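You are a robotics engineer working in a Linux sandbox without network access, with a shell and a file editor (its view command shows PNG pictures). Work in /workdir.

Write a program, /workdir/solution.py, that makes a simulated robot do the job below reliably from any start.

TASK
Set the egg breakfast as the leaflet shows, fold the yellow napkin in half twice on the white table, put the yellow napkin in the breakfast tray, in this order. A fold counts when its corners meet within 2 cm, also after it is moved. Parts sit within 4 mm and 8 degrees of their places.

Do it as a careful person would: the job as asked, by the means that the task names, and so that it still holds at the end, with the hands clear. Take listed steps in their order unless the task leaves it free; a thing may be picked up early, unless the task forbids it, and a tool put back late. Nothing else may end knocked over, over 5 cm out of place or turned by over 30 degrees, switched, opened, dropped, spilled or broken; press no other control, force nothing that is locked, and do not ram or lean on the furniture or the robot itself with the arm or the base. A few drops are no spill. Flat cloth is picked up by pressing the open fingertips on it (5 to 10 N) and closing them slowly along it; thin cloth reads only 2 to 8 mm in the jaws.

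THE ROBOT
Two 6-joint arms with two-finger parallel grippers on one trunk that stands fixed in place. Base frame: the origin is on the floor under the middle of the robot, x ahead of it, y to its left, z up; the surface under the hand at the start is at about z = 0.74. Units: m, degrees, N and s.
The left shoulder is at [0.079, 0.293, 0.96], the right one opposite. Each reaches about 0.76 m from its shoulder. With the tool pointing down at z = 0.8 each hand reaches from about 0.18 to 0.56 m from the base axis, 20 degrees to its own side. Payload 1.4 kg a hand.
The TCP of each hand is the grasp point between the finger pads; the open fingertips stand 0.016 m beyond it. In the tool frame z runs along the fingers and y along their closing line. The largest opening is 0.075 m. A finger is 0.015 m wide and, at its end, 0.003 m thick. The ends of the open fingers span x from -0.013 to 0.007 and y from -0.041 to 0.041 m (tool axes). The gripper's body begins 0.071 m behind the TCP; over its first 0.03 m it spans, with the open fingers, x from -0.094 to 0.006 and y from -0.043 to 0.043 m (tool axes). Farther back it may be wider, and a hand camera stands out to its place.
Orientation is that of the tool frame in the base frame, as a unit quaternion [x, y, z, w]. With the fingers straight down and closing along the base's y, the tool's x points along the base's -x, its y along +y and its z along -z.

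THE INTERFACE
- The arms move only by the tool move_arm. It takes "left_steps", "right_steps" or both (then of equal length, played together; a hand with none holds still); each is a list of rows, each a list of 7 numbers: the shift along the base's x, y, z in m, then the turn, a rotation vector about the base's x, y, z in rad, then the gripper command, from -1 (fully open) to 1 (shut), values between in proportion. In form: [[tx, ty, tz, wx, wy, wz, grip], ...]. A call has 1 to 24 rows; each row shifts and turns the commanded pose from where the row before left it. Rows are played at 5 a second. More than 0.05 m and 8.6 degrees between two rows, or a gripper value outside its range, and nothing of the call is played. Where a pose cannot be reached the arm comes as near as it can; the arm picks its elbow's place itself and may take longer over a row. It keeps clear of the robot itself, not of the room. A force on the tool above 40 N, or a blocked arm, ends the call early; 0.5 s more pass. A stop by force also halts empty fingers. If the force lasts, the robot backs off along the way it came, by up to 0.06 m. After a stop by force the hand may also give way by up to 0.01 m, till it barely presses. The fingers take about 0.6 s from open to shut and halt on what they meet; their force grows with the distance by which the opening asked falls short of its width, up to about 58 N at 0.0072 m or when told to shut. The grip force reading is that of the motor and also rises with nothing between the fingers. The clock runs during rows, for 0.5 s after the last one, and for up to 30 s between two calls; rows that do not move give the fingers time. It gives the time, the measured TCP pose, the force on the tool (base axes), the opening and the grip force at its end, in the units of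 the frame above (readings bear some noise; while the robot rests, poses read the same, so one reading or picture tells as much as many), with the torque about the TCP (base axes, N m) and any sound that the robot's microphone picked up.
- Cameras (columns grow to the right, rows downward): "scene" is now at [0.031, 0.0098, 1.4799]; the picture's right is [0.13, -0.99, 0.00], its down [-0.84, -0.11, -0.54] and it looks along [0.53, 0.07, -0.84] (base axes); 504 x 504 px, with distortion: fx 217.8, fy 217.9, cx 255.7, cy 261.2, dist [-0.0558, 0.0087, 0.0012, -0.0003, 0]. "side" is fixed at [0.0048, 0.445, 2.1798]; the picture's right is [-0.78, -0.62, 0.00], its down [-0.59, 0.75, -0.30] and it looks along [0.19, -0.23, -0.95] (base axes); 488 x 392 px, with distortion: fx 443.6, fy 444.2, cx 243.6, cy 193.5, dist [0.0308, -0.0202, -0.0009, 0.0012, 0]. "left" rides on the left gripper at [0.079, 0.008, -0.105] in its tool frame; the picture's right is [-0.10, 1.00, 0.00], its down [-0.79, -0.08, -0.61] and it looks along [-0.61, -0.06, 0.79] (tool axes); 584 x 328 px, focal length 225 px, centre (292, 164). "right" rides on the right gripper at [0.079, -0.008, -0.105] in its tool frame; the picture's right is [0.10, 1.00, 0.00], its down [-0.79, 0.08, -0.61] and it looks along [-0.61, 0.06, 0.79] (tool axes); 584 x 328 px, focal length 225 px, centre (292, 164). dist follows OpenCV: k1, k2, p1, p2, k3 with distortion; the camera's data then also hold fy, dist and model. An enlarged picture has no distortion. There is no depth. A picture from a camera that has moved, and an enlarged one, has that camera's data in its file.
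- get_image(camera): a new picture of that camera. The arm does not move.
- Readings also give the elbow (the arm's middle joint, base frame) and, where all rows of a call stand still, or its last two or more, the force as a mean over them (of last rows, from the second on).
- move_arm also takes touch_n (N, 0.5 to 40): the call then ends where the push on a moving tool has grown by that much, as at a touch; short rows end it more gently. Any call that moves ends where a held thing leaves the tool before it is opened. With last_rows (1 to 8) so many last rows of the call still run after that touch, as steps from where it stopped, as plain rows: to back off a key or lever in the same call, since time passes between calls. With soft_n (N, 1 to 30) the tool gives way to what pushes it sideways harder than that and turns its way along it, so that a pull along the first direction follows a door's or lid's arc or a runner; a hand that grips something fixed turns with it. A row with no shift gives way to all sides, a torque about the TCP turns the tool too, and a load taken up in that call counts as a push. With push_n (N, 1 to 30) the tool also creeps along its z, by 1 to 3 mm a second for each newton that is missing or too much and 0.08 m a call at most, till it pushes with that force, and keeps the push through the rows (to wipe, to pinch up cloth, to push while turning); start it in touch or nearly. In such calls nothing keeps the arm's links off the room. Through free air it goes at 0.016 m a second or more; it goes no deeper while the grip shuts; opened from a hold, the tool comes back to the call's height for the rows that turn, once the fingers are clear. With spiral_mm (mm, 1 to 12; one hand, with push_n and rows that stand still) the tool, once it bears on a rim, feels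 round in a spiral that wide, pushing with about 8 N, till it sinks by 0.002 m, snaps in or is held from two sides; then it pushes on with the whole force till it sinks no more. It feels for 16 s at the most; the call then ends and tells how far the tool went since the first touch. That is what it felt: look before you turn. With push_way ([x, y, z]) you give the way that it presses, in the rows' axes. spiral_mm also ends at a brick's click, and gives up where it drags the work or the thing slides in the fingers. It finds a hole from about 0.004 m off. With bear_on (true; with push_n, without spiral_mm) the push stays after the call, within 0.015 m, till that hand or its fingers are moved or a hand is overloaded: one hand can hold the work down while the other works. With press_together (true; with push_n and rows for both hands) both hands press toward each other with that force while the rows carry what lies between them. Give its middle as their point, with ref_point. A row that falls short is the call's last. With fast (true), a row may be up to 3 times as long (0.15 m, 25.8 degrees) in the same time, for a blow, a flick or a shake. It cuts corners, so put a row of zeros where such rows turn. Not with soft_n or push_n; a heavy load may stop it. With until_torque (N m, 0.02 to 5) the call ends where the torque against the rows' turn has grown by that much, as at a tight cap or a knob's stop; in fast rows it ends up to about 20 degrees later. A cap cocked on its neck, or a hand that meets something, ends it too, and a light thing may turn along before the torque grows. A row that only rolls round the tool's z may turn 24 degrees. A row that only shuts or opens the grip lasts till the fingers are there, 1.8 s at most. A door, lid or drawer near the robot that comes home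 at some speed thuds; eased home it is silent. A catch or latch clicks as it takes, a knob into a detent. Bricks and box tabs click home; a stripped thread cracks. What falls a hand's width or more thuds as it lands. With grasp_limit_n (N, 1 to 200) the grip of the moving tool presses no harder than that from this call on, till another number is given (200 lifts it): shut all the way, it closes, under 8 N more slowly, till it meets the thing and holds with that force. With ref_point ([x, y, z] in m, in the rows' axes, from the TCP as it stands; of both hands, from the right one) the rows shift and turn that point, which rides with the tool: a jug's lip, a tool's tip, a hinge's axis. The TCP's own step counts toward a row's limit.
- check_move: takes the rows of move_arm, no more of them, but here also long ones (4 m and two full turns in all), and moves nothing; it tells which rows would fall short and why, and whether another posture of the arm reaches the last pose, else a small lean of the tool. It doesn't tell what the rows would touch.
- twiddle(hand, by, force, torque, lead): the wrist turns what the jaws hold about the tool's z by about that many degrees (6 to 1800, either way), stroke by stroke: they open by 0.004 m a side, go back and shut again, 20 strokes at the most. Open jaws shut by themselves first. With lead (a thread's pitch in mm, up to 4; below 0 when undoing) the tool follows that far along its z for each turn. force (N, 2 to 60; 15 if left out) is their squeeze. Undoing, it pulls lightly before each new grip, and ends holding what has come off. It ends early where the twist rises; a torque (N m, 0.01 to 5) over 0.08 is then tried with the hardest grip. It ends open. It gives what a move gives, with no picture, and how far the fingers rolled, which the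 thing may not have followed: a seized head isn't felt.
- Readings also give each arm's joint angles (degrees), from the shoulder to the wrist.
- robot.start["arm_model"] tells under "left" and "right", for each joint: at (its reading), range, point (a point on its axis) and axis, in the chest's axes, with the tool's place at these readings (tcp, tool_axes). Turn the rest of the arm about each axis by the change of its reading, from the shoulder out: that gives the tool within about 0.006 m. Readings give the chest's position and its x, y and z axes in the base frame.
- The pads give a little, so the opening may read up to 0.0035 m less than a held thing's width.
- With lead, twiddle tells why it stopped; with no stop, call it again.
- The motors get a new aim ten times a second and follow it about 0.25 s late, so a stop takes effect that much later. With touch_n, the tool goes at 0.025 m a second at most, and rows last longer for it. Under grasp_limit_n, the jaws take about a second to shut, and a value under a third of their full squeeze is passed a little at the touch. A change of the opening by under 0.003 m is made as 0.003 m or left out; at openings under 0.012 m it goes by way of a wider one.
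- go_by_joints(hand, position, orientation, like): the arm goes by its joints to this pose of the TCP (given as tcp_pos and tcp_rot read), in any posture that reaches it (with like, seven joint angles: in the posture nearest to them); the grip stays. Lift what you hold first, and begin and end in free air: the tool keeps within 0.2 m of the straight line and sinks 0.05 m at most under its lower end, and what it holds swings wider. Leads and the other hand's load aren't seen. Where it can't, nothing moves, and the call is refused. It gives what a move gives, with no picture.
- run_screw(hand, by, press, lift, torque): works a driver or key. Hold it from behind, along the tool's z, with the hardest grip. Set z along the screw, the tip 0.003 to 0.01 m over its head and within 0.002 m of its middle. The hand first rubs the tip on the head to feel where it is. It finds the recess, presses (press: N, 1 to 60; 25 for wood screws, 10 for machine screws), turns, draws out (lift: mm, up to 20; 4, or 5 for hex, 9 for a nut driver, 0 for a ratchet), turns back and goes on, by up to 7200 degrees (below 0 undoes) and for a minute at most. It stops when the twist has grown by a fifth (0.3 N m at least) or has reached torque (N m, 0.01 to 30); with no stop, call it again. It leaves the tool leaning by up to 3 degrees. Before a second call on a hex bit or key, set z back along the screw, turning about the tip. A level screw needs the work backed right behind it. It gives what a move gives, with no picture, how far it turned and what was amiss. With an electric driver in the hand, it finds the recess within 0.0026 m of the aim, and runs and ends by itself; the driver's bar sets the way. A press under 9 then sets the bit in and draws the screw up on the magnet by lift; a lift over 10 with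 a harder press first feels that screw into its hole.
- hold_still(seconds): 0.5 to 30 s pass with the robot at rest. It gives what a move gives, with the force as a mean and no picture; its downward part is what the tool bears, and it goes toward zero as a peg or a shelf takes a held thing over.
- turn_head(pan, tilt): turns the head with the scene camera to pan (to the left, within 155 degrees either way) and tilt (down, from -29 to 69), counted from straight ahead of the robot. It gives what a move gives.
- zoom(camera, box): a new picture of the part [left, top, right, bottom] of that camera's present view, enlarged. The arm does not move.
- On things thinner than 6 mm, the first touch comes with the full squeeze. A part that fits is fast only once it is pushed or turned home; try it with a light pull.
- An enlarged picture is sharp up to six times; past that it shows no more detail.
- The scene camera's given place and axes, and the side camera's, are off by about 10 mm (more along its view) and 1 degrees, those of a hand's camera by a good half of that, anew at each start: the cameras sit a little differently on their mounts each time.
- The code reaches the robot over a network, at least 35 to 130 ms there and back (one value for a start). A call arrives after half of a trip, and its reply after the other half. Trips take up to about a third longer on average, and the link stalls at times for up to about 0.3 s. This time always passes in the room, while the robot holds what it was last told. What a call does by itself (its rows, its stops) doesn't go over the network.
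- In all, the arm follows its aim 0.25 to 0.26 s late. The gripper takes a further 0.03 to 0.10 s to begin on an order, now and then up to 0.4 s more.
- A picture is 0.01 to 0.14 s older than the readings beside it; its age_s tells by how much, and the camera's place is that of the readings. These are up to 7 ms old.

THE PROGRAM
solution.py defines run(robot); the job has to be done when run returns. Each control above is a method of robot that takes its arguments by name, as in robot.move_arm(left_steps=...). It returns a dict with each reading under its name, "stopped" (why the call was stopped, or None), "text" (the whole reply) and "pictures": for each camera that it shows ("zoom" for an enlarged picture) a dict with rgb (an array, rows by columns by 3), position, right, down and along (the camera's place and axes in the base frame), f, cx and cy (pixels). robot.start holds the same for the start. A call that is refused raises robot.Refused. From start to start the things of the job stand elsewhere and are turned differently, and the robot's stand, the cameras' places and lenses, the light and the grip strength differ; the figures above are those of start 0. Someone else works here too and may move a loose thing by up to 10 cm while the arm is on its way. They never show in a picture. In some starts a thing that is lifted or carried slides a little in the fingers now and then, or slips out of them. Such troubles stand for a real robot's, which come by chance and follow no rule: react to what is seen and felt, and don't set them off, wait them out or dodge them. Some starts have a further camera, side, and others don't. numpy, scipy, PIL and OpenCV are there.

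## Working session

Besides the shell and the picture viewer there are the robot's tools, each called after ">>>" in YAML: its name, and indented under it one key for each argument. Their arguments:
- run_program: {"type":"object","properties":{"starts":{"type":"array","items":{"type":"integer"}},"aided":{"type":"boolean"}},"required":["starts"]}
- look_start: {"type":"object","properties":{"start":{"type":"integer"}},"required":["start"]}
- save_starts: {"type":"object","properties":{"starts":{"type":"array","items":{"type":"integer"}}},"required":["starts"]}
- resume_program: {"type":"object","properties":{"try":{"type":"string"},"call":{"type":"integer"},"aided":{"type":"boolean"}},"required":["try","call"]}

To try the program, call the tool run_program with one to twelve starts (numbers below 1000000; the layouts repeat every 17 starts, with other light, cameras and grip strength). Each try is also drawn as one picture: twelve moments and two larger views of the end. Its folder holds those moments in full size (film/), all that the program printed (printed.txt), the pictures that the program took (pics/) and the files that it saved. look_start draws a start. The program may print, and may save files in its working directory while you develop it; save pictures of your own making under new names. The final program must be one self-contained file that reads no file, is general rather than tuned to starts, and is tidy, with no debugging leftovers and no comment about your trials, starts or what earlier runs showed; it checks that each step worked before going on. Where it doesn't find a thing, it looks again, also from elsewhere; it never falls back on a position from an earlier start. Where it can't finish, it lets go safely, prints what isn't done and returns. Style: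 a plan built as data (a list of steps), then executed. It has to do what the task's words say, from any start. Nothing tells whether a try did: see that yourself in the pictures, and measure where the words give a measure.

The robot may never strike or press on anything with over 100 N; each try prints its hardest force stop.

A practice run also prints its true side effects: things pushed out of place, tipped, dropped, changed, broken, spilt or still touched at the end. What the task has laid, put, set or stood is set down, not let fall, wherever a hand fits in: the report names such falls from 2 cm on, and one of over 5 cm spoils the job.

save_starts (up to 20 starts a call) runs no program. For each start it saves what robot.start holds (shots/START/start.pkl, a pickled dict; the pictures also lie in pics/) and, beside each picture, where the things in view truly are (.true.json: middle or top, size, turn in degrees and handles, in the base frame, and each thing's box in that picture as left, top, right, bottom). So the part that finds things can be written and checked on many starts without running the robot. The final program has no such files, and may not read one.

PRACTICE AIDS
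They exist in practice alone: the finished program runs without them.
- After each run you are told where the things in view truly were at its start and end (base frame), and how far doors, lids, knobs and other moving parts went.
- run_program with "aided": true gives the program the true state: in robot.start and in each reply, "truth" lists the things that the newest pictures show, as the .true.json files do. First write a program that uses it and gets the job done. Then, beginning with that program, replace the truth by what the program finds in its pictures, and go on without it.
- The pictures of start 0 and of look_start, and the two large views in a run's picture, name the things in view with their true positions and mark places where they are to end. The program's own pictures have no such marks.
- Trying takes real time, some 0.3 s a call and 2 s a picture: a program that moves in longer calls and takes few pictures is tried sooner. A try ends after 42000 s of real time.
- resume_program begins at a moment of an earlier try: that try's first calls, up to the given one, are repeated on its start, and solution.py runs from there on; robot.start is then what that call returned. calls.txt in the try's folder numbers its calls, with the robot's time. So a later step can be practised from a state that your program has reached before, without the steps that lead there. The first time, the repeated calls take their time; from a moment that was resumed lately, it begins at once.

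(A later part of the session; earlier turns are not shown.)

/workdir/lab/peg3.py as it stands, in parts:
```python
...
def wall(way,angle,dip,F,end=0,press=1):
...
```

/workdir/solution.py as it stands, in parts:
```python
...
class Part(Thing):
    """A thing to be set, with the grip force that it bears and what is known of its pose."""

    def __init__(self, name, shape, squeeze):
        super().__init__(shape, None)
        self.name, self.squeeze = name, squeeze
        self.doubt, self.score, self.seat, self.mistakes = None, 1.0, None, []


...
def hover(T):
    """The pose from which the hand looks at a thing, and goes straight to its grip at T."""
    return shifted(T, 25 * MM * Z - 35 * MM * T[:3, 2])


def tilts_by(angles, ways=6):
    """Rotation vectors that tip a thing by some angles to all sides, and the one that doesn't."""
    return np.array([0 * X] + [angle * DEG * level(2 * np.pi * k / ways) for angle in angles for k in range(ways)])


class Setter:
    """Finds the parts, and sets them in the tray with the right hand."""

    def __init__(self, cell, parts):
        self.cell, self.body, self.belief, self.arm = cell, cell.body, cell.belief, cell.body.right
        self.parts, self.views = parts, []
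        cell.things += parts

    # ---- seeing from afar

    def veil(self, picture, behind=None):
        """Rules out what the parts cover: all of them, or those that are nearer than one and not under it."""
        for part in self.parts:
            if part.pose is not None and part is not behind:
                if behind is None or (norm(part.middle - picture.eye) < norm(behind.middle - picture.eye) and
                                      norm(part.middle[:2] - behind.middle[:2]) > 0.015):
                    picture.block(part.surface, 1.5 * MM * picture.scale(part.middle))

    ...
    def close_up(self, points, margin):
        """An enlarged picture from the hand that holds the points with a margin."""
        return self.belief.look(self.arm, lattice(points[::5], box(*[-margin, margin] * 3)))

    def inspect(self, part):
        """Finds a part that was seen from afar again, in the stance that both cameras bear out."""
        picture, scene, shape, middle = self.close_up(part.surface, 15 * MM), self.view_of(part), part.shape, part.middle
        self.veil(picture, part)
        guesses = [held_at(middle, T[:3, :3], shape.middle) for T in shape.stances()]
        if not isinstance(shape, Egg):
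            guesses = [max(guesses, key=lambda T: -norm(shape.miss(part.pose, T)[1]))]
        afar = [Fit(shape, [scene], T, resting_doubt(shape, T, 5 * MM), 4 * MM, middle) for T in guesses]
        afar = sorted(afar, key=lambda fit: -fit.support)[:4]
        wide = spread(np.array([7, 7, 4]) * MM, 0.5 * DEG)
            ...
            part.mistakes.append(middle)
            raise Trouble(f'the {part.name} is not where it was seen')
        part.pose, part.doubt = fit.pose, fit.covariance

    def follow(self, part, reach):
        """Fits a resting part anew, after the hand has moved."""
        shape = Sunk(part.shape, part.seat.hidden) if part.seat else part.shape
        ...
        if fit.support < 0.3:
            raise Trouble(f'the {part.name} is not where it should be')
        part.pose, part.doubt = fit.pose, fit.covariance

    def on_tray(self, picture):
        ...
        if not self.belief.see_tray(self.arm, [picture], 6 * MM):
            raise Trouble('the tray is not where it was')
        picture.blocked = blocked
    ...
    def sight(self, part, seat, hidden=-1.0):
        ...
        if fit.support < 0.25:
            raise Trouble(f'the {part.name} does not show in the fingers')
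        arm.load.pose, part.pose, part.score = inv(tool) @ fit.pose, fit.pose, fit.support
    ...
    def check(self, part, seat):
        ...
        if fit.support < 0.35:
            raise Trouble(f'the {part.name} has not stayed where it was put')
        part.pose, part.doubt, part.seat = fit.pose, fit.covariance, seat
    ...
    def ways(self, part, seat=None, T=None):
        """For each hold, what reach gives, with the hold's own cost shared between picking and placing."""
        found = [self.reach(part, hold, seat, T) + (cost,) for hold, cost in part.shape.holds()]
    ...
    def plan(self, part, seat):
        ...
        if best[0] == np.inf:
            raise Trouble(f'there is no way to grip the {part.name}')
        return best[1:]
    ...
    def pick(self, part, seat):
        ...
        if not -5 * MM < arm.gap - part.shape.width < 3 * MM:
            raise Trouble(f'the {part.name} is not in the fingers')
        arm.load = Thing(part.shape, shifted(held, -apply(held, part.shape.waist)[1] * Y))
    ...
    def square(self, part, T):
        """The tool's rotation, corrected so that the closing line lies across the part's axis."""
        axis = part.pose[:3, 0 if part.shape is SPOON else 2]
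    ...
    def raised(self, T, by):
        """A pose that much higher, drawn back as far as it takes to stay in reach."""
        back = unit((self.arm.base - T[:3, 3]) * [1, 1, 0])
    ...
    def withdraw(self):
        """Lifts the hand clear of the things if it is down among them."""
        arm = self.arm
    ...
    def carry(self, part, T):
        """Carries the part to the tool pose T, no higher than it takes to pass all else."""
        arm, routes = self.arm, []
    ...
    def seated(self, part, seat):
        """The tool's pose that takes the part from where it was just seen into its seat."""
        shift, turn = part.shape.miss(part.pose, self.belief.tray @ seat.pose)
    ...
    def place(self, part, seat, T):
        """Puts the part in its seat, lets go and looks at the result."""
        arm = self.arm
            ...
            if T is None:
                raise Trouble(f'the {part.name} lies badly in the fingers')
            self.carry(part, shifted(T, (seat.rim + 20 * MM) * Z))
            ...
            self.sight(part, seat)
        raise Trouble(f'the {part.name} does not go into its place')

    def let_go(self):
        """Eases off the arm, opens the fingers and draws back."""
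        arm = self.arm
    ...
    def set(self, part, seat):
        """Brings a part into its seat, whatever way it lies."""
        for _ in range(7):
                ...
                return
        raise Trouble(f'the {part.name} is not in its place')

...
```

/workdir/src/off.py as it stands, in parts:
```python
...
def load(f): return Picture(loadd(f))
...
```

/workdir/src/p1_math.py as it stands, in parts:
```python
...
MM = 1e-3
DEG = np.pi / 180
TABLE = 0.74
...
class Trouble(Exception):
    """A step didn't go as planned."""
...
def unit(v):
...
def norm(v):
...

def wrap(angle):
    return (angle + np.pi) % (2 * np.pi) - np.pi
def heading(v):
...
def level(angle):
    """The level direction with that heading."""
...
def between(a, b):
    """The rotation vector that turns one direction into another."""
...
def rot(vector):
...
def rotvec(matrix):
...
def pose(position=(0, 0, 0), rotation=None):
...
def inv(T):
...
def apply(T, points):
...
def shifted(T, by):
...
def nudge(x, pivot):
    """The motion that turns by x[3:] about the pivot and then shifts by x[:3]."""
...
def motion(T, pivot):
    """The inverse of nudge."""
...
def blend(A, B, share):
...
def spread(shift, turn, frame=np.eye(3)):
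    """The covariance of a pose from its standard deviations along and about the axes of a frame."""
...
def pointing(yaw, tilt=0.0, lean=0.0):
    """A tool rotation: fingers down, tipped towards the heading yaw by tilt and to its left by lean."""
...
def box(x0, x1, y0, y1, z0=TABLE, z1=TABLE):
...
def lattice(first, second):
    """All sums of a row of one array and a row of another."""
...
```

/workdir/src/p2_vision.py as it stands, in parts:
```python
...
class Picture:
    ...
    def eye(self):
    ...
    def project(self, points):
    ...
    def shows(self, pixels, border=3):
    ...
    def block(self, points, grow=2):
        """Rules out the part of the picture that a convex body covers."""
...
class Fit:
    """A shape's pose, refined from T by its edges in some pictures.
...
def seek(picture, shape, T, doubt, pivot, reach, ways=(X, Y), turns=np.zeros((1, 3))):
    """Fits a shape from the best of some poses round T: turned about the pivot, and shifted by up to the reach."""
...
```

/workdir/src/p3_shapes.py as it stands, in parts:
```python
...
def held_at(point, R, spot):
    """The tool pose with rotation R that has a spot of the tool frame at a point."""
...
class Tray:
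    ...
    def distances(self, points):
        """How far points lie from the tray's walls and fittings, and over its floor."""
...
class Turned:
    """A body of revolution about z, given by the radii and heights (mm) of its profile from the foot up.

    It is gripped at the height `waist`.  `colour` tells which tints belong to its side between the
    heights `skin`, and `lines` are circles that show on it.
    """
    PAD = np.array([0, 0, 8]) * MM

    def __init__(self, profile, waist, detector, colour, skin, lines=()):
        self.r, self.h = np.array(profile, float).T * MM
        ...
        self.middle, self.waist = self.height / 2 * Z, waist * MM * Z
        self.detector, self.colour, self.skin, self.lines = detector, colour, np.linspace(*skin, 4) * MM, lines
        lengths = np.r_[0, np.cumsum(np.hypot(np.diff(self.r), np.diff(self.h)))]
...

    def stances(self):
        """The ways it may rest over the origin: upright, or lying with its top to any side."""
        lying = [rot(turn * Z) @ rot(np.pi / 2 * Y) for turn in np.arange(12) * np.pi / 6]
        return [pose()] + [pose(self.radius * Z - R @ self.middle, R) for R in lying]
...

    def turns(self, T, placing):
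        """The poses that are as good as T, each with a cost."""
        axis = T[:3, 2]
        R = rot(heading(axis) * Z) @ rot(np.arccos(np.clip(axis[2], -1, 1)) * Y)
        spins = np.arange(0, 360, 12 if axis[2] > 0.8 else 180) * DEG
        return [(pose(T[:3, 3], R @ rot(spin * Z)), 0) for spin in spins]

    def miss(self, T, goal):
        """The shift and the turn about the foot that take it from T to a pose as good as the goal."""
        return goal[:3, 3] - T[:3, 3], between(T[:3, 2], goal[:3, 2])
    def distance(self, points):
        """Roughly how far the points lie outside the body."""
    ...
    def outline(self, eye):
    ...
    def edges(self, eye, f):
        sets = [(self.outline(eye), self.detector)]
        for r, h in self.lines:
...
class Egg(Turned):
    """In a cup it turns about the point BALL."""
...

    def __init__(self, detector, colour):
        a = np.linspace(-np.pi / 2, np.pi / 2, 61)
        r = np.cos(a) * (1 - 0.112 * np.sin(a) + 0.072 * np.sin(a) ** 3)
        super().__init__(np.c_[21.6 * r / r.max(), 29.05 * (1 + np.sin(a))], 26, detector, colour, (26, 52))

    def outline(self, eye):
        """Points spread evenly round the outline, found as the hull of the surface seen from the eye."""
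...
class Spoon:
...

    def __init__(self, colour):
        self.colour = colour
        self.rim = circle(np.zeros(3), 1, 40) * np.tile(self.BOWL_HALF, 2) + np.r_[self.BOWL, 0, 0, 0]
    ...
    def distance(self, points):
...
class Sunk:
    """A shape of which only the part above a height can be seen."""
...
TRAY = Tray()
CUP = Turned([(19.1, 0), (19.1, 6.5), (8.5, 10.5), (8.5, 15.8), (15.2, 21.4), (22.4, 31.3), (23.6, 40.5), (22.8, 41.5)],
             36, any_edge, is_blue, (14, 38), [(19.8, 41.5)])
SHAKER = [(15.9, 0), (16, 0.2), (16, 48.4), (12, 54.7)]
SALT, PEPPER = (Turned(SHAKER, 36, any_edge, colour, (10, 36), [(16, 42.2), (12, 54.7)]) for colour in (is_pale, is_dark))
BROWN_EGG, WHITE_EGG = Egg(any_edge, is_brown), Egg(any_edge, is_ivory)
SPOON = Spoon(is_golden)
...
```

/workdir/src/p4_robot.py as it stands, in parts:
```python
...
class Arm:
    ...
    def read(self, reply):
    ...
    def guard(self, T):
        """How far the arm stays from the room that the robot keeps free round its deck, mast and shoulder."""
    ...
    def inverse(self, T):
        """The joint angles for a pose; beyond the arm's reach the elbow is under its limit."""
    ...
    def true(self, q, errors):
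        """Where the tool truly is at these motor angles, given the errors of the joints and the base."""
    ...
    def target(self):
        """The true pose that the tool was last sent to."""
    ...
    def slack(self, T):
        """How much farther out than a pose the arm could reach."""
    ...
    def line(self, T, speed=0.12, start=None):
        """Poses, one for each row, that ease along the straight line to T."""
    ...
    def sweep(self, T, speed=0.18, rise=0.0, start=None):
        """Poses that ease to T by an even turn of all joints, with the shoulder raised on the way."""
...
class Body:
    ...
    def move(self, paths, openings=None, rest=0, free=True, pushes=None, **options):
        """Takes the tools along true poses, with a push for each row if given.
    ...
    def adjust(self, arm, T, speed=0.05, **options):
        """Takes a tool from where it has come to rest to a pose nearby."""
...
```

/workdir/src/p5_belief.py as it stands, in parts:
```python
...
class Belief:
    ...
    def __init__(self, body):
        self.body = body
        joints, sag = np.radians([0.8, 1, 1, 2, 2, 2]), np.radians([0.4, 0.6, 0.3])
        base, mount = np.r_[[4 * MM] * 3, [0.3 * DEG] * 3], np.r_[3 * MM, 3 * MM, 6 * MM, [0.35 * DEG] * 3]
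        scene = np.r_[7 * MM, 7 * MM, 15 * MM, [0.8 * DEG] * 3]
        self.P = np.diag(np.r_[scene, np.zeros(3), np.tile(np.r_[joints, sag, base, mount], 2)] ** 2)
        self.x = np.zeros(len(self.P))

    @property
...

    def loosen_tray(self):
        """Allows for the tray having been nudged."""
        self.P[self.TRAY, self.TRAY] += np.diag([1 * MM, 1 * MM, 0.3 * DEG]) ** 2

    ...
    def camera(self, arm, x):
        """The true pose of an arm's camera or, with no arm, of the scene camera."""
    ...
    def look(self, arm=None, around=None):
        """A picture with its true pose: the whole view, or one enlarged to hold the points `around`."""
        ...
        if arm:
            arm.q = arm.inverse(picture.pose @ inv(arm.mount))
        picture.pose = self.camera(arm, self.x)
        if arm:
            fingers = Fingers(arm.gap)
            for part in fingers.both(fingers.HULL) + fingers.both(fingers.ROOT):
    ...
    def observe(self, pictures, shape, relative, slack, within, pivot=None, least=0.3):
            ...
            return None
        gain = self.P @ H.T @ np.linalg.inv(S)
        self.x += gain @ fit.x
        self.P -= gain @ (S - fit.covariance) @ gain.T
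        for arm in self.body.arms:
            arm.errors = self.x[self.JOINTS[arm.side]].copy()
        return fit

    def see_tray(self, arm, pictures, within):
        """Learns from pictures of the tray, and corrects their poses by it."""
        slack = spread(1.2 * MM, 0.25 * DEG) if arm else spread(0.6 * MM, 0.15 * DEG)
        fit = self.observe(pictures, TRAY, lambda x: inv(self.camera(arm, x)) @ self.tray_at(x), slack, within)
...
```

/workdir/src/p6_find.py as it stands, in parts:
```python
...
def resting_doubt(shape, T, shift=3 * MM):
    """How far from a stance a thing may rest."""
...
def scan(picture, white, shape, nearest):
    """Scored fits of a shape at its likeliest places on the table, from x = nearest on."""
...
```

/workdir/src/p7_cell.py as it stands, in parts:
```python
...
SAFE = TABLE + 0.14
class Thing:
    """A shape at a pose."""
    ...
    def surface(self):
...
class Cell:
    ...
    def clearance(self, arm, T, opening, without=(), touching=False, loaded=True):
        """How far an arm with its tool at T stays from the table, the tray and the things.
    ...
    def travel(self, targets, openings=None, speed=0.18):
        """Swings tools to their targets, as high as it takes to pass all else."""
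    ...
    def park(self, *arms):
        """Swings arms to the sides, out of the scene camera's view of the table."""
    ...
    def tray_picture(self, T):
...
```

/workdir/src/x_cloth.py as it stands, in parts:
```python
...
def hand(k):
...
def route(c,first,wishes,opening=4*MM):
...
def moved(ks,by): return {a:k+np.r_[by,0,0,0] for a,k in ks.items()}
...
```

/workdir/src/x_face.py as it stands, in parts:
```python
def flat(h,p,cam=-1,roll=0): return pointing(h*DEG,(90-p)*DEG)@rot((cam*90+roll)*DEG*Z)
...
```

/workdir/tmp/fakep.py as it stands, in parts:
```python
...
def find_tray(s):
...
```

```bash
cd /workdir && cp -r src /workdir/tmp/src_bak_ctx12 && python3 - <<'P'
import re
def sub(f,a,b,n=1):
    s=open(f).read(); assert a in s,(f,a); open(f,'w').write(s.replace(a,b,n))
# p5
sub('src/p5_belief.py','''        joints, sag = np.radians([0.8, 1, 1, 2, 2, 2]), np.radians([0.4, 0.6, 0.3])
        base, mount = np.r_[[4 * MM] * 3, [0.3 * DEG] * 3], np.r_[3 * MM, 3 * MM, 6 * MM, [0.35 * DEG] * 3]
        scene = np.r_[7 * MM, 7 * MM, 15 * MM, [0.8 * DEG] * 3]
        self.P = np.diag(np.r_[scene, np.zeros(3), np.tile(np.r_[joints, sag, base, mount], 2)] ** 2)
        self.x = np.zeros(len(self.P))
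''','''        joints, sag = np.radians([0.6, 0.5, 0.6, 2.5, 1.6, 3]), np.radians([0.3, 0.3, 0.3])
        base, mount = np.r_[[12 * MM] * 3, [0.4 * DEG] * 3], np.r_[3 * MM, 3 * MM, 6 * MM, [0.35 * DEG] * 3]
        scene = np.r_[7 * MM, 7 * MM, 15 * MM, [0.8 * DEG] * 3]
        self.P = np.diag(np.r_[scene, np.zeros(3), np.tile(np.r_[joints, sag, base, mount], 2)] ** 2)
        self.x = np.zeros(len(self.P))
        for arm in body.arms:
            self.x[self.JOINTS[arm.side]][6:9] = np.radians([0.35, 0, 0.45])
            middle = pose([0.4, 0.3 * arm.sign, 0.85], pointing(0))
            self.pin(arm, arm.inverse(middle), lambda T: T[:3, 3] - middle[:3, 3], 2.5 * MM)

    def pin(self, arm, q, miss, noise):
        """Learns that miss, a function of the tool's true pose at the motor angles q, is about zero."""
        def value(x):
            return np.atleast_1d(miss(arm.true(q, x[self.JOINTS[arm.side]])))

        H = np.array([value(self.x + step) - value(self.x) for step in 1e-5 * np.eye(len(self.x))]).T / 1e-5
        self.update(H, H @ self.P @ H.T + noise ** 2 * np.eye(len(H)), -value(self.x), 0)

    def update(self, H, before, change, after):
        """Takes in that the quantities H @ x, with a covariance `before`, have changed and now have another."""
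        gain = self.P @ H.T @ np.linalg.inv(before)
        self.x += gain @ change
        self.P -= gain @ (before - after) @ gain.T
        for arm in self.body.arms:
            arm.errors = self.x[self.JOINTS[arm.side]].copy()
''')
sub('src/p5_belief.py','''        if arm:
            arm.q = arm.inverse(picture.pose @ inv(arm.mount))
        picture.pose = self.camera(arm, self.x)
''','''        picture.pose = camera
''')
sub('src/p5_belief.py','''        gain = self.P @ H.T @ np.linalg.inv(S)
        self.x += gain @ fit.x
        self.P -= gain @ (S - fit.covariance) @ gain.T
        for arm in self.body.arms:
            arm.errors = self.x[self.JOINTS[arm.side]].copy()
        return fit
''','''        self.update(H, S, fit.x, np.linalg.inv(fit.information / 4 + np.linalg.inv(S)))
        return fit
''')
sub('src/p5_belief.py','spread(1.2 * MM, 0.25 * DEG) if arm','spread(1.8 * MM, 0.3 * DEG) if arm')
sub('src/p5_belief.py','''    def loosen_tray(self):
        """Allows for the tray having been nudged."""
        self.P[self.TRAY, self.TRAY] += np.diag([1 * MM, 1 * MM, 0.3 * DEG]) ** 2''','''    def loosen_tray(self, by):
        """Allows for the tray having been nudged."""
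        self.P[self.TRAY, self.TRAY] += np.diag([by, by, by / 0.2]) ** 2''')
# p3
sub('src/p3_shapes.py','''    It is gripped at the height `waist`.  `colour` tells which tints belong to its side between the
    heights `skin`, and `lines` are circles that show on it.
    """
    PAD = np.array([0, 0, 8]) * MM

    def __init__(self, profile, waist, detector, colour, skin, lines=()):''','''    It is gripped at the height `waist`, and its axis is `lie` degrees from upright when it lies.  `colour` tells
    which tints belong to its side between the heights `skin`, and `lines` are circles that show on it.
    """
    PAD = np.array([0, 0, 8]) * MM

    def __init__(self, profile, waist, lie, colour, skin, lines=()):''')
sub('src/p3_shapes.py','self.detector, self.colour, self.skin, self.lines = detector, colour, np.linspace(*skin, 4) * MM, lines','self.lie, self.colour, self.skin, self.lines = lie * DEG, colour, np.linspace(*skin, 4) * MM, lines')
s=open('src/p3_shapes.py').read()
a=s.index('    def stances(self):\n        """The ways it may rest'); b=s.index('    def miss(self, T, goal):\n        """The shift and')
s=s[:a]+'''    def lying(self, turn):
        """Its pose when it lies over the origin with its top towards a heading."""
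        R = rot(turn * Z) @ rot(self.lie * Y)
        return pose(-R @ self.middle * [1, 1, 0] - (self.surface @ R[2]).min() * Z, R)

    def stances(self):
        """The ways it may rest over the origin: upright, or lying with its top to any side."""
        return [pose()] + [self.lying(turn) for turn in np.arange(12) * np.pi / 6]

    def holds(self):
        """Poses of the tool that grips it, in its own frame, each with a cost."""
        tilts = np.array([0, 10, 20, 28, 35, 41, 46, 51, 56, 61, 68, 75, 82, 90, 100, 115, 130, -55, -70, -90]) * DEG
        return [(held_at(self.waist, pointing(0, tilt), self.PAD), min(abs(tilt - 0.5) / 0.3, 2) ** 2) for tilt in tilts]

    def tips(self):
        """The motions by which it may be tipped when it is let go upright, each with a cost."""
        return [(nudge(np.r_[0, 0, 0, tip * DEG * Y], self.r[0] * X), (tip / 7) ** 2) for tip in (0, 10, 19)]

    def turns(self, T, loosely):
        """The poses that are as good as T, or if it is put down loosely nearly so, each with a cost."""
        axis = T[:3, 2]
        R = rot(heading(axis) * Z) @ rot(np.arccos(np.clip(axis[2], -1, 1)) * Y)
        tips = self.tips() if loosely and axis[2] > 0.8 else [(pose(), 0)]
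        return [(pose(T[:3, 3], R @ rot(spin * DEG * Z)) @ tip, cost) for tip, cost in tips for spin in range(0, 360, 12)]

'''+s[b:]
s=s.replace('sets = [(self.outline(eye), self.detector)]','sets = [(self.outline(eye), any_edge)]')
s=s.replace('''    def __init__(self, detector, colour):
        a = np''','''    def __init__(self, colour):
        a = np''').replace('''26, detector, colour, (26, 52))
''','''26, 101, colour, (26, 52))

    def tips(self):
        """It stays tipped in a cup, and is then gripped again."""
        return [(nudge(np.r_[0, 0, 0, tip * DEG * Y], self.BALL), tip and 25 + tip / 2) for tip in (0, 12, 25, 38)]
''')
s=s.replace('''    def stances(self):
        return [pose(rotation=rot(turn * Z)) for turn in np.arange(72) * 5 * DEG]
''','''    def lying(self, turn):
        return pose(rotation=rot(turn * Z))

    def stances(self):
        return [self.lying(turn) for turn in np.arange(72) * 5 * DEG]
''')
s=s.replace('''    def turns(self, T, placing):
        """It may be set down rolled about its handle, as it then settles flat."""
        rolls = np.array([0, -12, 12, -22, 22, -31, 31, -38, 38] if placing else [0])
        return [(T @ nudge(np.r_[0, 0, 0, roll * DEG * X], self.waist), (roll / 15) ** 2) for roll in rolls]
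''','''    def turns(self, T, loosely):
        """It may be set down rolled about its handle, as it then settles flat."""
        rolls, scale = ([0, -12, 12, -19, 19, -25, 25, -31, 31, -37, 37], 11) if loosely else ([0, -12, 12], 2)
        return [(T @ nudge(np.r_[0, 0, 0, roll * DEG * X], self.waist), (roll / scale) ** 2) for roll in rolls]
''')
s=s.replace('''             36, any_edge, is_blue,''','''             36, 84, is_blue,''')
s=s.replace('''SHAKER = [(15.9, 0), (16, 0.2), (16, 48.4), (12, 54.7)]
SALT, PEPPER = (Turned(SHAKER, 36, any_edge, colour, (10, 36), [(16, 42.2), (12, 54.7)]) for colour in (is_pale, is_dark))
BROWN_EGG, WHITE_EGG = Egg(any_edge, is_brown), Egg(any_edge, is_ivory)''','''SALT, PEPPER = (Turned([(r - 0.1, 0), (r, 0.2), (r, 48.4), (12, 54.7)], 36, 90, colour, (10, 36), [(r, 42.2), (12, 54.7)])
                for r, colour in ((15.85, is_pale), (15.7, is_dark)))
BROWN_EGG, WHITE_EGG = Egg(is_brown), Egg(is_ivory)''')
open('src/p3_shapes.py','w').write(s)
P
cat > src/p8_parts.py <<'E'

# ---------------------------------------------------------------- setting the parts

class Part(Thing):
    """A thing to be set, with the grip force that it bears and what is known of its pose."""

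    def __init__(self, name, shape, squeeze):
        super().__init__(shape, None)
        self.name, self.squeeze = name, squeeze
        self.doubt, self.seat, self.sits, self.mistakes = None, None, False, []


class Seat:
    """A place in the tray's frame, which covers a part up to the height `hidden`, and the route into it.

    Each stage of a route has its number of rows, the part's lean towards the robot (degrees), how far the part stays
    back and above the seat (mm), the pull towards the robot and the push down (N).  The soft arm cannot hit a snug
    ring or a slot, so the part's edge is dipped in and drawn against the near wall.
    """
    RING = [(0, 8, 6, 13, 0, 0), (4, 8, 6, 2, 0, 0), (3, 8, 0, 2, 0, 0.5), (2, 8, 0, 2, 1.8, 0.5), (6, 0, 0, 0, 1.8, 0.5),
            (2, 0, 0, 0, 1.8, 1.5)]
    BOWL = [(0, 0, 0, 11, 0, 0), (5, 0, 0, 0, 0, 0), (2, 0, 0, 0, 0, 2)]
    SLOT = [(0, 0, 3.5, 12, 0, 0), (4, 0, 3.5, 2, 0, 0), (2, 0, 3.5, 0, 0, 1.5), (4, 0, -1.5, 0, 0.5, 2), (2, 0, 0, 0, 0, 2)]

    def __init__(self, T, route, hidden=-1.0):
        self.pose, self.route, self.hidden = T, route, hidden


def hover(T):
    """The pose from which the hand looks at a thing, and goes straight to its grip at T."""
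    return shifted(T, 25 * MM * Z - 35 * MM * T[:3, 2])


def tilts_by(angles, ways=6):
    """Rotation vectors that tip a thing by some angles to all sides, and the one that doesn't."""
    return np.array([0 * X] + [angle * DEG * level(2 * np.pi * k / ways) for angle in angles for k in range(ways)])


def apparent(shift, ray):
    """The length of a shift, with its part along a camera's ray counting less, as that is seen less well."""
    return norm(shift - 0.6 * (shift @ unit(ray)) * unit(ray))


class Setter:
    """Finds the parts, and sets them in the tray with the right hand."""

    def __init__(self, cell, parts):
        self.cell, self.body, self.belief, self.arm = cell, cell.body, cell.belief, cell.body.right
        self.parts, self.views, self.spots = parts, [], []
        self.origin = self.anchor = None
        cell.things += parts

    # ---- seeing from afar

    def veil(self, picture, behind=None):
        """Rules out what the parts cover: all of them, or those that are nearer than one and not under it."""
        for part in self.parts:
            if part.pose is not None and part is not behind:
                if behind is None or (norm(part.middle - picture.eye) < norm(behind.middle - picture.eye) and
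                                      norm(part.middle[:2] - behind.middle[:2]) > 0.015):
                    picture.block(part.surface, 1.5 * MM * picture.scale(part.middle))

    def survey(self):
        """Brings the tray's and the loose parts' poses up to date, and looks farther afield for those not found."""
        cell, belief = self.cell, self.belief
        self.withdraw()
        cell.park(*self.body.arms)
        tray = cell.tray_picture(belief.tray)
        self.veil(tray)
        belief.loosen_tray(3 * MM)
        if not belief.see_tray(None, [tray], 12 * MM):
            cell.find_tray()
            tray = cell.tray_picture(belief.tray)
        tray.blocked[:], self.views = 0, []
        for part in self.parts:
            part.seat = part.seat if part.sits else None
            part.pose = belief.tray @ part.seat.pose if part.seat else None
        for pictures in self.outlooks(tray):
            self.views += pictures
            if self.search(pictures):
                break

    def outlooks(self, tray):
        """Sets of pictures: the tray and the place to its right, the rest of the table, then views from the hand."""
        x, y = self.belief.tray[:2, 3]
        yield [tray, self.belief.look(None, box(x - 0.19, x + 0.2, y - 0.53, y - 0.11, TABLE, TABLE + 0.05))]
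        yield [self.belief.look(None, box(0.2, 0.75, y + side, y + side + 0.45)) for side in (-0.85, -0.3, 0.08)]
        for turn in (-25, 0, 30):
            R = pointing(turn * DEG, 35 * DEG)
            self.cell.travel({self.arm: pose(self.arm.base * [1, 1, 0] + 0.42 * level(turn * DEG) + (SAFE + 0.06) * Z, R)})
            yield [self.belief.look(self.arm)]

    def view_of(self, part):
        """The picture from afar that shows a part best."""
        return max(self.views, key=lambda p: p.shows(p.project(part.surface)).mean() ** 4 * p.scale(part.middle))

    def search(self, pictures):
        """Looks all over the pictures for the parts that are lost, clearest first.  Tells whether all are found."""
        lost, finds = [part for part in self.parts if part.pose is None], []
        nearest = self.belief.tray[0, 3] - TRAY.HALF[1] - 0.06
        for picture in pictures:
            white = self.cell.white if picture is self.views[0] else picture.white()
            for shape in {part.shape for part in lost}:
                mistakes = [place for part in lost if part.shape is shape for place in part.mistakes]
                for fit in scan(picture, white, shape, nearest):
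                    middle = apply(fit.pose, shape.middle)
                    finds.append((fit.score * 0.7 ** sum(norm(middle - place) < 0.025 for place in mistakes), middle, fit, shape))
        for score, middle, fit, shape in sorted(finds, key=lambda find: -find[0]):
            part = next((part for part in lost if part.shape is shape and part.pose is None), None)
            if part and score > 0.28 and all(other.pose is None or other.distance(middle) > 4 * MM or
                                             (other.seat and isinstance(shape, Egg) and other.shape is CUP)
                                             for other in self.parts):
                part.pose, part.doubt = fit.pose, None
        return all(part.pose is not None for part in lost)

    # ---- seeing from the hand

    def close_up(self, points, margin):
        """An enlarged picture from the hand that holds the points with a margin."""
        return self.belief.look(self.arm, lattice(points[::5], box(*[-margin, margin] * 3)))

    def inspect(self, part):
        """Finds a part that was seen from afar again, in the stance that both cameras bear out."""
        picture, scene, shape, middle = self.close_up(part.surface, 22 * MM), self.view_of(part), part.shape, part.middle
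        self.veil(picture, part)
        guesses = [part.pose] + [held_at(middle, T[:3, :3], shape.middle) for T in shape.stances() if shape is not SPOON]
        afar = [Fit(shape, [scene], T, resting_doubt(shape, T, 5 * MM), 4 * MM, middle) for T in guesses]
        afar = afar[:2] + sorted(afar[2:], key=lambda fit: -fit.support)[:4 if isinstance(shape, Egg) else 2]
        wide = spread(np.array([8, 8, 5]) * MM, 0.5 * DEG)
        near = [seek(picture, shape, fit.pose, fit.covariance + wide, middle, 26 * MM) for fit in afar]
        scores = [0.5 * a.support + b.support - (a.strain + b.strain) / 300 + 0.06 * (b.pose[2, 2] > 0.9) for a, b in zip(afar, near)]
        fit = near[int(np.argmax(scores))]
        if fit.support < 0.35 or fit.count < 25:
            part.mistakes.append(middle)
            raise Trouble(f'the {part.name} is not where it was seen')
        part.pose, part.doubt = fit.pose, fit.covariance

    def follow(self, part):
        """Fits a resting part anew, after the hand has moved."""
        shape = Sunk(part.shape, part.seat.hidden) if part.seat else part.shape
        picture = self.close_up(part.surface, 14 * MM)
        self.veil(picture, part)
        across = unit(np.cross(part.middle - picture.eye, Z))
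        ways = across, unit(np.cross(across, part.middle - picture.eye))
        fit = likelier(lambda reach: seek(picture, shape, part.pose, part.doubt + spread(reach / 2, 0.4 * DEG),
                                          part.middle, reach, ways), 5 * MM, 16 * MM)
        if fit.support < 0.3:
            raise Trouble(f'the {part.name} is not where it should be')
        part.pose, part.doubt = fit.pose, fit.covariance

    def seat_view(self, part, seat):
        """A close-up of a part and its seat's surroundings, and the correction that the tray gives to its pose."""
        floor = box(-0.022, 0.022, -0.022, 0.022) + (self.belief.tray @ seat.pose)[:3, 3] * [1, 1, 0]
        whole, picture = self.belief.look(self.arm), self.close_up(np.vstack([part.surface, floor.repeat(5, 0)]), 12 * MM)
        self.veil(picture, part)
        before, blocked = picture.pose, picture.blocked.copy()
        self.veil(picture)
        self.veil(whole)
        for within in (10 * MM, 30 * MM):
            if self.belief.see_tray(self.arm, [whole, picture], within):
                picture.blocked = blocked
                return picture, picture.pose @ inv(before)
            self.belief.loosen_tray(5 * MM)
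        raise Trouble('the tray is not where it was')

    def sight(self, part, seat, hidden=-1.0):
        """Sees how the part lies in the fingers, and where that puts it over the tray.  Returns the camera's ray."""
        arm, shape = self.arm, Sunk(part.shape, hidden)
        if not self.holds(part):
            raise Trouble(f'the {part.name} has slipped out')
        tool, part.pose = arm.pose, arm.pose @ arm.load.pose
        picture, correction = self.seat_view(part, seat)
        tool = correction @ tool
        pad, axis = apply(tool, 9 * MM * Z), tool[:3, 1]
        across = unit(np.cross(axis, pad - picture.eye))
        frame = np.c_[across, axis, np.cross(across, axis)]

        def fitted(slid):
            doubt = spread(np.array([1.5, 0.6, 1]) * MM, 0.6 * DEG, frame)
            if not slid:
                return Fit(shape, [picture], tool @ self.anchor, doubt, 4 * MM, pad)
            doubt = doubt + spread(np.array([3, 0, 1]) * MM, np.array([1, 7, 1]) * DEG, frame) + spread(7 * MM * Z, 0)
            return seek(picture, shape, tool @ self.anchor, doubt, pad, 16 * MM, frame.T[::2], np.arange(-2, 3)[:, None] * 12 * DEG * axis)

        fit = likelier(fitted, False, True)
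        if fit.support < 0.2:
            raise Trouble(f'the {part.name} does not show in the fingers')
        arm.load.pose, part.pose = inv(tool) @ fit.pose, fit.pose
        if norm(fit.x * [1, 1, 1, 0.04, 0.04, 0.04]) > 3.5 * MM:
            self.anchor = arm.load.pose
        return part.middle - picture.eye

    def check(self, part, seat, aim):
        """Sees how a part has come to rest that was let go at an aim in its seat."""
        part.pose, shape = self.belief.tray @ aim.pose, part.shape
        picture, _ = self.seat_view(part, seat)
        T, pivot, turns = self.belief.tray @ aim.pose, shape.middle, tilts_by([])
        doubt = spread(np.array([3, 3, 1]) * MM, np.array([5, 2, 5]) * DEG, T)
        if seat.route is Seat.BOWL:
            doubt, pivot, turns = spread(0.6 * MM, 10 * DEG), shape.BALL, tilts_by([10, 22])
        elif seat.route is Seat.RING:
            doubt, turns = spread(2 * MM, 4 * DEG), tilts_by([11])
        fit = seek(picture, Sunk(shape, seat.hidden), T, doubt, apply(T, pivot), 3 * np.sqrt(doubt[0, 0]), turns=turns)
        if fit.support < 0.3:
            raise Trouble(f'the {part.name} has not stayed where it was put')
        goal = self.belief.tray @ seat.pose
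        part.pose, part.doubt, part.seat = fit.pose, fit.covariance, seat
        part.sits = (apparent(part.middle - apply(goal, shape.middle), part.middle - picture.eye) < 2.8 * MM and
                     norm(shape.miss(part.pose, goal)[1]) < 5.5 * DEG)

    def holds(self, part):
        return -5 * MM < self.arm.gap - part.shape.width < 3 * MM

    # ---- planning

    def opening(self, part):
        return part.shape.width + 14 * MM

    def staged(self, part, place, stage):
        """The motion that takes a part from a place to a stage of its route there, and the force at that stage."""
        _, lean, back, height, pull, push = stage
        way = unit((self.arm.base - place) * [1, 1, 0])
        x = np.r_[(height * Z - back * way) * MM, lean * DEG * np.cross(Z, way)]
        return nudge(x, place + 0.4 * part.shape.width * way), pull * way - push * Z

    def rating(self, part, U, place, seat, bound=np.inf):
        """The cost of the tool's pose U for a part at a place, which may be a seat."""
        arm = self.arm
        if U[2, 2] > -0.3 or arm.margin(U) < 1.5 * DEG:
            return np.inf
        poses = [U, hover(U)] + ([self.staged(part, place, seat.route[1])[0] @ U] if seat else [])
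        margin, q = min(map(arm.margin, poses + [shifted(U, 0.03 * Z)])), arm.inverse(U)
        cost = (max(0, 12 * DEG - margin) / (4 * DEG)) ** 2 + (max(0, 22 * MM - arm.slack(U)) / (5 * MM)) ** 2
        cost += (q[4] / (40 * DEG)) ** 2 + (q[5] / (70 * DEG)) ** 2
        if margin < 1.5 * DEG or cost > bound:
            return np.inf
        without = [part] + [other for other in self.parts if other.seat and norm(other.middle[:2] - place[:2]) < 0.022]
        room = min([self.cell.clearance(arm, P, self.opening(part), without, part.shape is SPOON, loaded=False)
                    for P in poses + [blend(U, poses[1], 0.3)]] + [arm.guard(P) - 5 * MM for P in poses])
        return cost + (max(0, 9 * MM - room) / (2.5 * MM)) ** 2 if room > -1 * MM else np.inf

    def reach(self, part, hold, turns, seat=None):
        """The cost and the best pose of the tool that has this hold on a part in one of some poses."""
        best = np.inf, None
        for T, cost in turns:
            if cost < best[0]:
                cost += self.rating(part, T @ hold, T[:3, 3], seat, best[0] - cost)
                best = min(best, (cost, T @ hold), key=first)
        return best

    def placings(self, part, seat):
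        return part.shape.turns(self.belief.tray @ seat.pose, seat.route is not Seat.RING)

    def ways(self, part, turns, seat=None, only=None):
        """For each hold, what reach gives, with the hold's own cost shared between picking and placing."""
        ways = []
        for k, (hold, own) in enumerate(part.shape.holds()):
            cost, U = self.reach(part, hold, turns, seat) if only is None or only[k][1] is not None else (np.inf, None)
            ways.append((cost + own / 2, U, seat))
        return ways

    def stops(self, part):
        """Poses in which a part can be left for a while on a free, flat spot: upright ones first."""
        base, shape = self.arm.base, part.shape
        bed = lattice([-0.045 * X, 0.045 * X], [-0.04 * Y, 0.04 * Y]) + TRAY.BED
        spots = [spot for spot in list(apply(self.belief.tray, bed)) + self.spots
                 if all(other is part or other.pose is None or other.distance(spot + 0.02 * Z) > 0.04 for other in self.parts)]
        spots = sorted(spots, key=lambda spot: abs(norm((spot - base)[:2]) - 0.35))[:3]
        upright = [pose(spot) for spot in spots if shape in (CUP, SALT, PEPPER)]
        return upright + [shifted(shape.lying(heading(spot - base) + turn * DEG), spot) for turn in (0, -50, 50, -95, 95) for spot in spots]

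    def plan(self, part, seat, direct):
        """The tool's poses for picking and placing a part, and the seat or None.

        A part that can't be brought to its seat in one grip is first put down elsewhere, turned a better way.
        """
        def cheapest(picks, ends):
            return min(((a[0] + b[0], a[1]) + b[1:] for a, b in zip(picks, ends)), key=first)

        picks, ends = self.ways(part, part.shape.turns(part.pose, False)), direct
        for stop in self.stops(part):
            if cheapest(picks, ends)[0] < 45:
                break
            later = 15 + cheapest(self.ways(part, part.shape.turns(stop, False), only=ends), ends)[0]
            if later < cheapest(picks, ends)[0]:
                places = self.ways(part, part.shape.turns(stop, True))
                ends = [min(end, (cost + later, U, None), key=first) for end, (cost, U, _) in zip(ends, places)]
        if cheapest(picks, ends)[0] == np.inf:
            raise Trouble(f'there is no way to grip the {part.name}')
        return cheapest(picks, ends)[1:]

    # ---- doing

    def pick(self, part, seat):
        """Takes a part, and returns the tool's pose for placing it and the seat or None."""
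        arm, body, direct = self.arm, self.body, self.ways(part, self.placings(part, seat), seat)
        grip, *end = self.plan(part, seat, direct)
        for k in range(3):
            above = hover(grip)
            if norm(arm.target[:3, 3] - above[:3, 3]) > 0.025 or norm(rotvec(above @ inv(arm.target))) > 25 * DEG:
                self.withdraw()
                self.cell.travel({arm: self.raised(above, 0.03)}, {arm: self.opening(part)})
                body.move({arm: arm.line(above, 0.09)}, rest=1)
            elif k:
                break
            (self.inspect if part.doubt is None else self.follow)(part)
            grip, *end = self.plan(part, seat, direct)
        spot = apply(inv(grip) @ part.pose, part.shape.waist)
        path = arm.line(hover(grip), 0.08) + arm.line(blend(grip, hover(grip), 0.2), 0.07, hover(grip))
        body.move({arm: path}, {arm: [self.opening(part)]}, rest=1)
        for k in range(4):
            self.follow(part)
            grip = held_at(apply(part.pose, part.shape.waist), self.square(part, grip), spot)
            if k == 3 or norm(grip[:3, 3] - arm.pose[:3, 3]) < (1.3 + 0.7 * k) * MM:
                break
            body.adjust(arm, grip, free=part.shape is not SPOON)
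        held, self.origin = inv(arm.pose) @ part.pose, (arm.pose, part.surface[:, 2].min())
        body.grip(arm, 0, 2, grasp_limit_n=part.squeeze)
        if not self.holds(part):
            raise Trouble(f'the {part.name} is not in the fingers')
        self.anchor = shifted(held, -apply(held, part.shape.waist)[1] * Y)
        arm.load, part.seat = Thing(part.shape, self.anchor), None
        return end

    def square(self, part, T):
        """The tool's rotation, corrected so that the closing line lies across the part's axis."""
        axis = part.pose[:3, 0 if part.shape is SPOON else 2]
        return rot(between(T[:3, 1], unit(T[:3, 1] - (T[:3, 1] @ axis) * axis))) @ T[:3, :3]

    def raised(self, T, by):
        """A pose that much higher, drawn back as far as it takes to stay in reach."""
        back = unit((self.arm.base - T[:3, 3]) * [1, 1, 0])
        options = [shifted(T, by * Z + step * back) for step in np.arange(0, 0.05, 0.01)]
        return next((U for U in options if self.arm.margin(U) > 2 * DEG), T)

    def withdraw(self):
        """Lifts the hand clear of the things if it is down among them."""
        arm = self.arm
        if arm.target[2, 3] < SAFE - 0.03:
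            self.body.move({arm: arm.line(self.raised(arm.target, SAFE - 0.02 - arm.target[2, 3]), 0.1)})

    def carry(self, part, T):
        """Carries the part to the tool pose T, no higher than it takes to pass all else."""
        arm, routes = self.arm, []
        for height in (0.04, 0.06, 0.085, 0.11):
            lifts = [max(TABLE + height - apply(U, arm.load.surface)[:, 2].min(), least)
                     for U, least in ((arm.target, 0.025), (T, 0.008))]
            start, end = self.raised(arm.target, lifts[0]), self.raised(T, lifts[1])
            swing = arm.sweep(end, 0.14, start=start)
            room = min(min(self.cell.clearance(arm, U, part.shape.width, [part]), arm.guard(U)) for U in swing)
            routes.append((min(room, 12 * MM), arm.line(start, 0.07) + swing + arm.line(T, 0.08, end)))
            if room > 12 * MM:
                break
        self.body.move({arm: max(routes, key=first)[1]}, rest=1)

    def seated(self, part, seat):
        """The tool's pose that takes the part from where it was just seen into its seat."""
        shift, turn = part.shape.miss(part.pose, self.belief.tray @ seat.pose)
        return nudge(np.r_[shift, turn], apply(part.pose, part.shape.waist * (part.shape is SPOON))) @ self.arm.pose

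    def bring(self, part, seat, T):
        """Carries the part over the seat, where the tool is to have the pose T.  Returns the seat as it is aimed at."""
        goal = T @ self.arm.load.pose
        self.carry(part, shifted(self.staged(part, goal[:3, 3], seat.route[0])[0] @ T, 11 * MM * Z))
        aim = seat
        if seat.route is Seat.BOWL and goal[2, 2] < np.cos(8 * DEG):
            turn = between(Z, self.belief.tray[:3, :3].T @ goal[:3, 2])
            aim = Seat(seat.pose @ nudge(np.r_[0, 0, 0, turn], Egg.BALL), seat.route, seat.hidden)
        self.sight(part, aim)
        return aim

    def insert(self, part, seat, bias):
        """Lines the part up while the hand's camera watches it and the seat, then takes it along the seat's route."""
        arm, place = self.arm, (self.belief.tray @ seat.pose)[:3, 3]
        start, _ = self.staged(part, place, seat.route[0])
        for k in range(4):
            self.body.adjust(arm, start @ self.seated(part, seat), free=k > 0 or not bias.any())
            self.sight(part, seat)
            miss = motion(start @ self.seated(part, seat) @ inv(arm.pose), part.pose[:3, 3])
            if norm(miss[:3] * [1, 1, 0.5]) < (2.8 + 0.5 * k) * MM and norm(miss[3:]) < 3 * DEG:
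                break
        home, path, pushes, arm.goal = shifted(self.seated(part, seat), bias), [arm.pose], [np.zeros(3)], arm.q
        for stage in seat.route[1:]:
            (offset, push), shares = self.staged(part, place, stage), np.arange(1, stage[0] + 1) / stage[0]
            path += [blend(path[-1], offset @ home, share) for share in shares]
            pushes += [pushes[-1] + share * (push - pushes[-1]) for share in shares]
        self.body.move({arm: path[1:]}, pushes=pushes[1:], free=False)
        self.belief.loosen_tray(1.5 * MM)

    def place(self, part, T, seat):
        """Puts the part in its seat, lets go and looks at the result."""
        arm, aim, bias = self.arm, self.bring(part, seat, T), np.zeros(3)
        if self.rating(part, self.seated(part, aim), (self.belief.tray @ seat.pose)[:3, 3], seat) == np.inf:
            _, T = self.reach(part, inv(arm.load.pose), self.placings(part, seat), seat)
            if T is None:
                raise Trouble(f'the {part.name} lies badly in the fingers')
            aim = self.bring(part, seat, T)
        for k in range(4):
            self.insert(part, aim, bias)
            ray = self.sight(part, aim, seat.hidden)
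            miss, _ = part.shape.miss(part.pose, self.belief.tray @ aim.pose)
            if apparent(miss, ray) < (1.6 + 0.5 * k if seat.route is Seat.BOWL else 2.6 + 0.2 * k) * MM:
                self.let_go()
                return self.check(part, seat, aim)
            bias = bias + 0.6 * np.clip(miss, -3 * MM, 3 * MM) - 0.5 * MM * Z
            self.body.adjust(arm, shifted(arm.pose, 18 * MM * Z), free=False)
            self.sight(part, aim)
        raise Trouble(f'the {part.name} does not go into its place')

    def lay(self, part, T, floor):
        """Puts the part down with the tool near T, so that it just touches the height of a floor."""
        T = shifted(T, (floor - apply(T, self.arm.load.surface)[:, 2].min()) * Z)
        self.carry(part, shifted(T, 12 * MM * Z))
        self.body.adjust(self.arm, T, speed=0.02, free=False)
        self.let_go()
        part.pose = None

    def let_go(self):
        """Eases off the arm, opens the fingers and draws back."""
        arm = self.arm
        arm.goal, arm.way = arm.q, np.zeros(6)
        self.body.move({arm: [arm.pose] * 4}, {arm: np.linspace(arm.gap, arm.gap + 11 * MM, 5)[[0, 1, 2, 4]]}, free=False)
        arm.load, arm.goal = None, arm.q
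        up = shifted(arm.pose, 0.012 * Z)
        away = hover(arm.pose) if arm.margin(hover(arm.pose)) > 0 else self.raised(up, 0.02)
        self.body.move({arm: arm.line(up, 0.04) + arm.line(away, 0.07, up)}, rest=1, free=False)

    def give_up(self, part):
        """Frees the hand after a trouble: what it still holds is put back where it was taken."""
        try:
            if self.arm.load and self.holds(part):
                self.lay(part, *self.origin)
        except Trouble:
            pass
        if self.arm.opening == 0:
            self.let_go()
        part.pose, part.seat, part.sits = None, None, False

    def attempt(self, part, seat):
        """Brings a part one grip nearer to its seat."""
        if part.pose is None:
            self.survey()
        if part.pose is None:
            raise Trouble(f'the {part.name} is not to be seen')
        first_place = part.pose[:3, 3] if part.pose[2, 2] > 0.9 and part.shape in (CUP, SALT, PEPPER) else None
        T, end = self.pick(part, seat)
        if first_place is not None and len(self.spots) < 4 and TRAY.distances(apply(inv(self.belief.tray), [first_place]))[1] == 1:
            self.spots.append(part.pose[:3, 3])
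        if end:
            self.place(part, T, seat)
        else:
            self.lay(part, T, TABLE + 4 * MM)

    def set(self, part, seat):
        """Brings a part into its seat, whatever way it lies."""
        for _ in range(9):
            try:
                self.attempt(part, seat)
            except Trouble:
                self.give_up(part)
            if part.sits:
                return
        raise Trouble(f'the {part.name} is not in its place')
E
python3 - <<'P'
def sub(f,a,b,n=1):
    s=open(f).read(); assert a in s,(f,a); open(f,'w').write(s.replace(a,b,n))
sub('/workdir/src/p1_math.py','''def wrap(angle):''','''def first(entry):
    return entry[0]


def wrap(angle):''')
s=open('/workdir/src/p2_vision.py').read()
s+='''

def likelier(fitted, usual, unusual):
    """The fit for the usual case, unless it is poor and the fit for the unusual one is clearly better."""
    fit = fitted(usual)
    if fit.support > 0.78:
        return fit
    other = fitted(unusual)
    return other if other.support > fit.support + 0.1 else fit
'''
open('/workdir/src/p2_vision.py','w').write(s)
P
```

```text
(no output)
```

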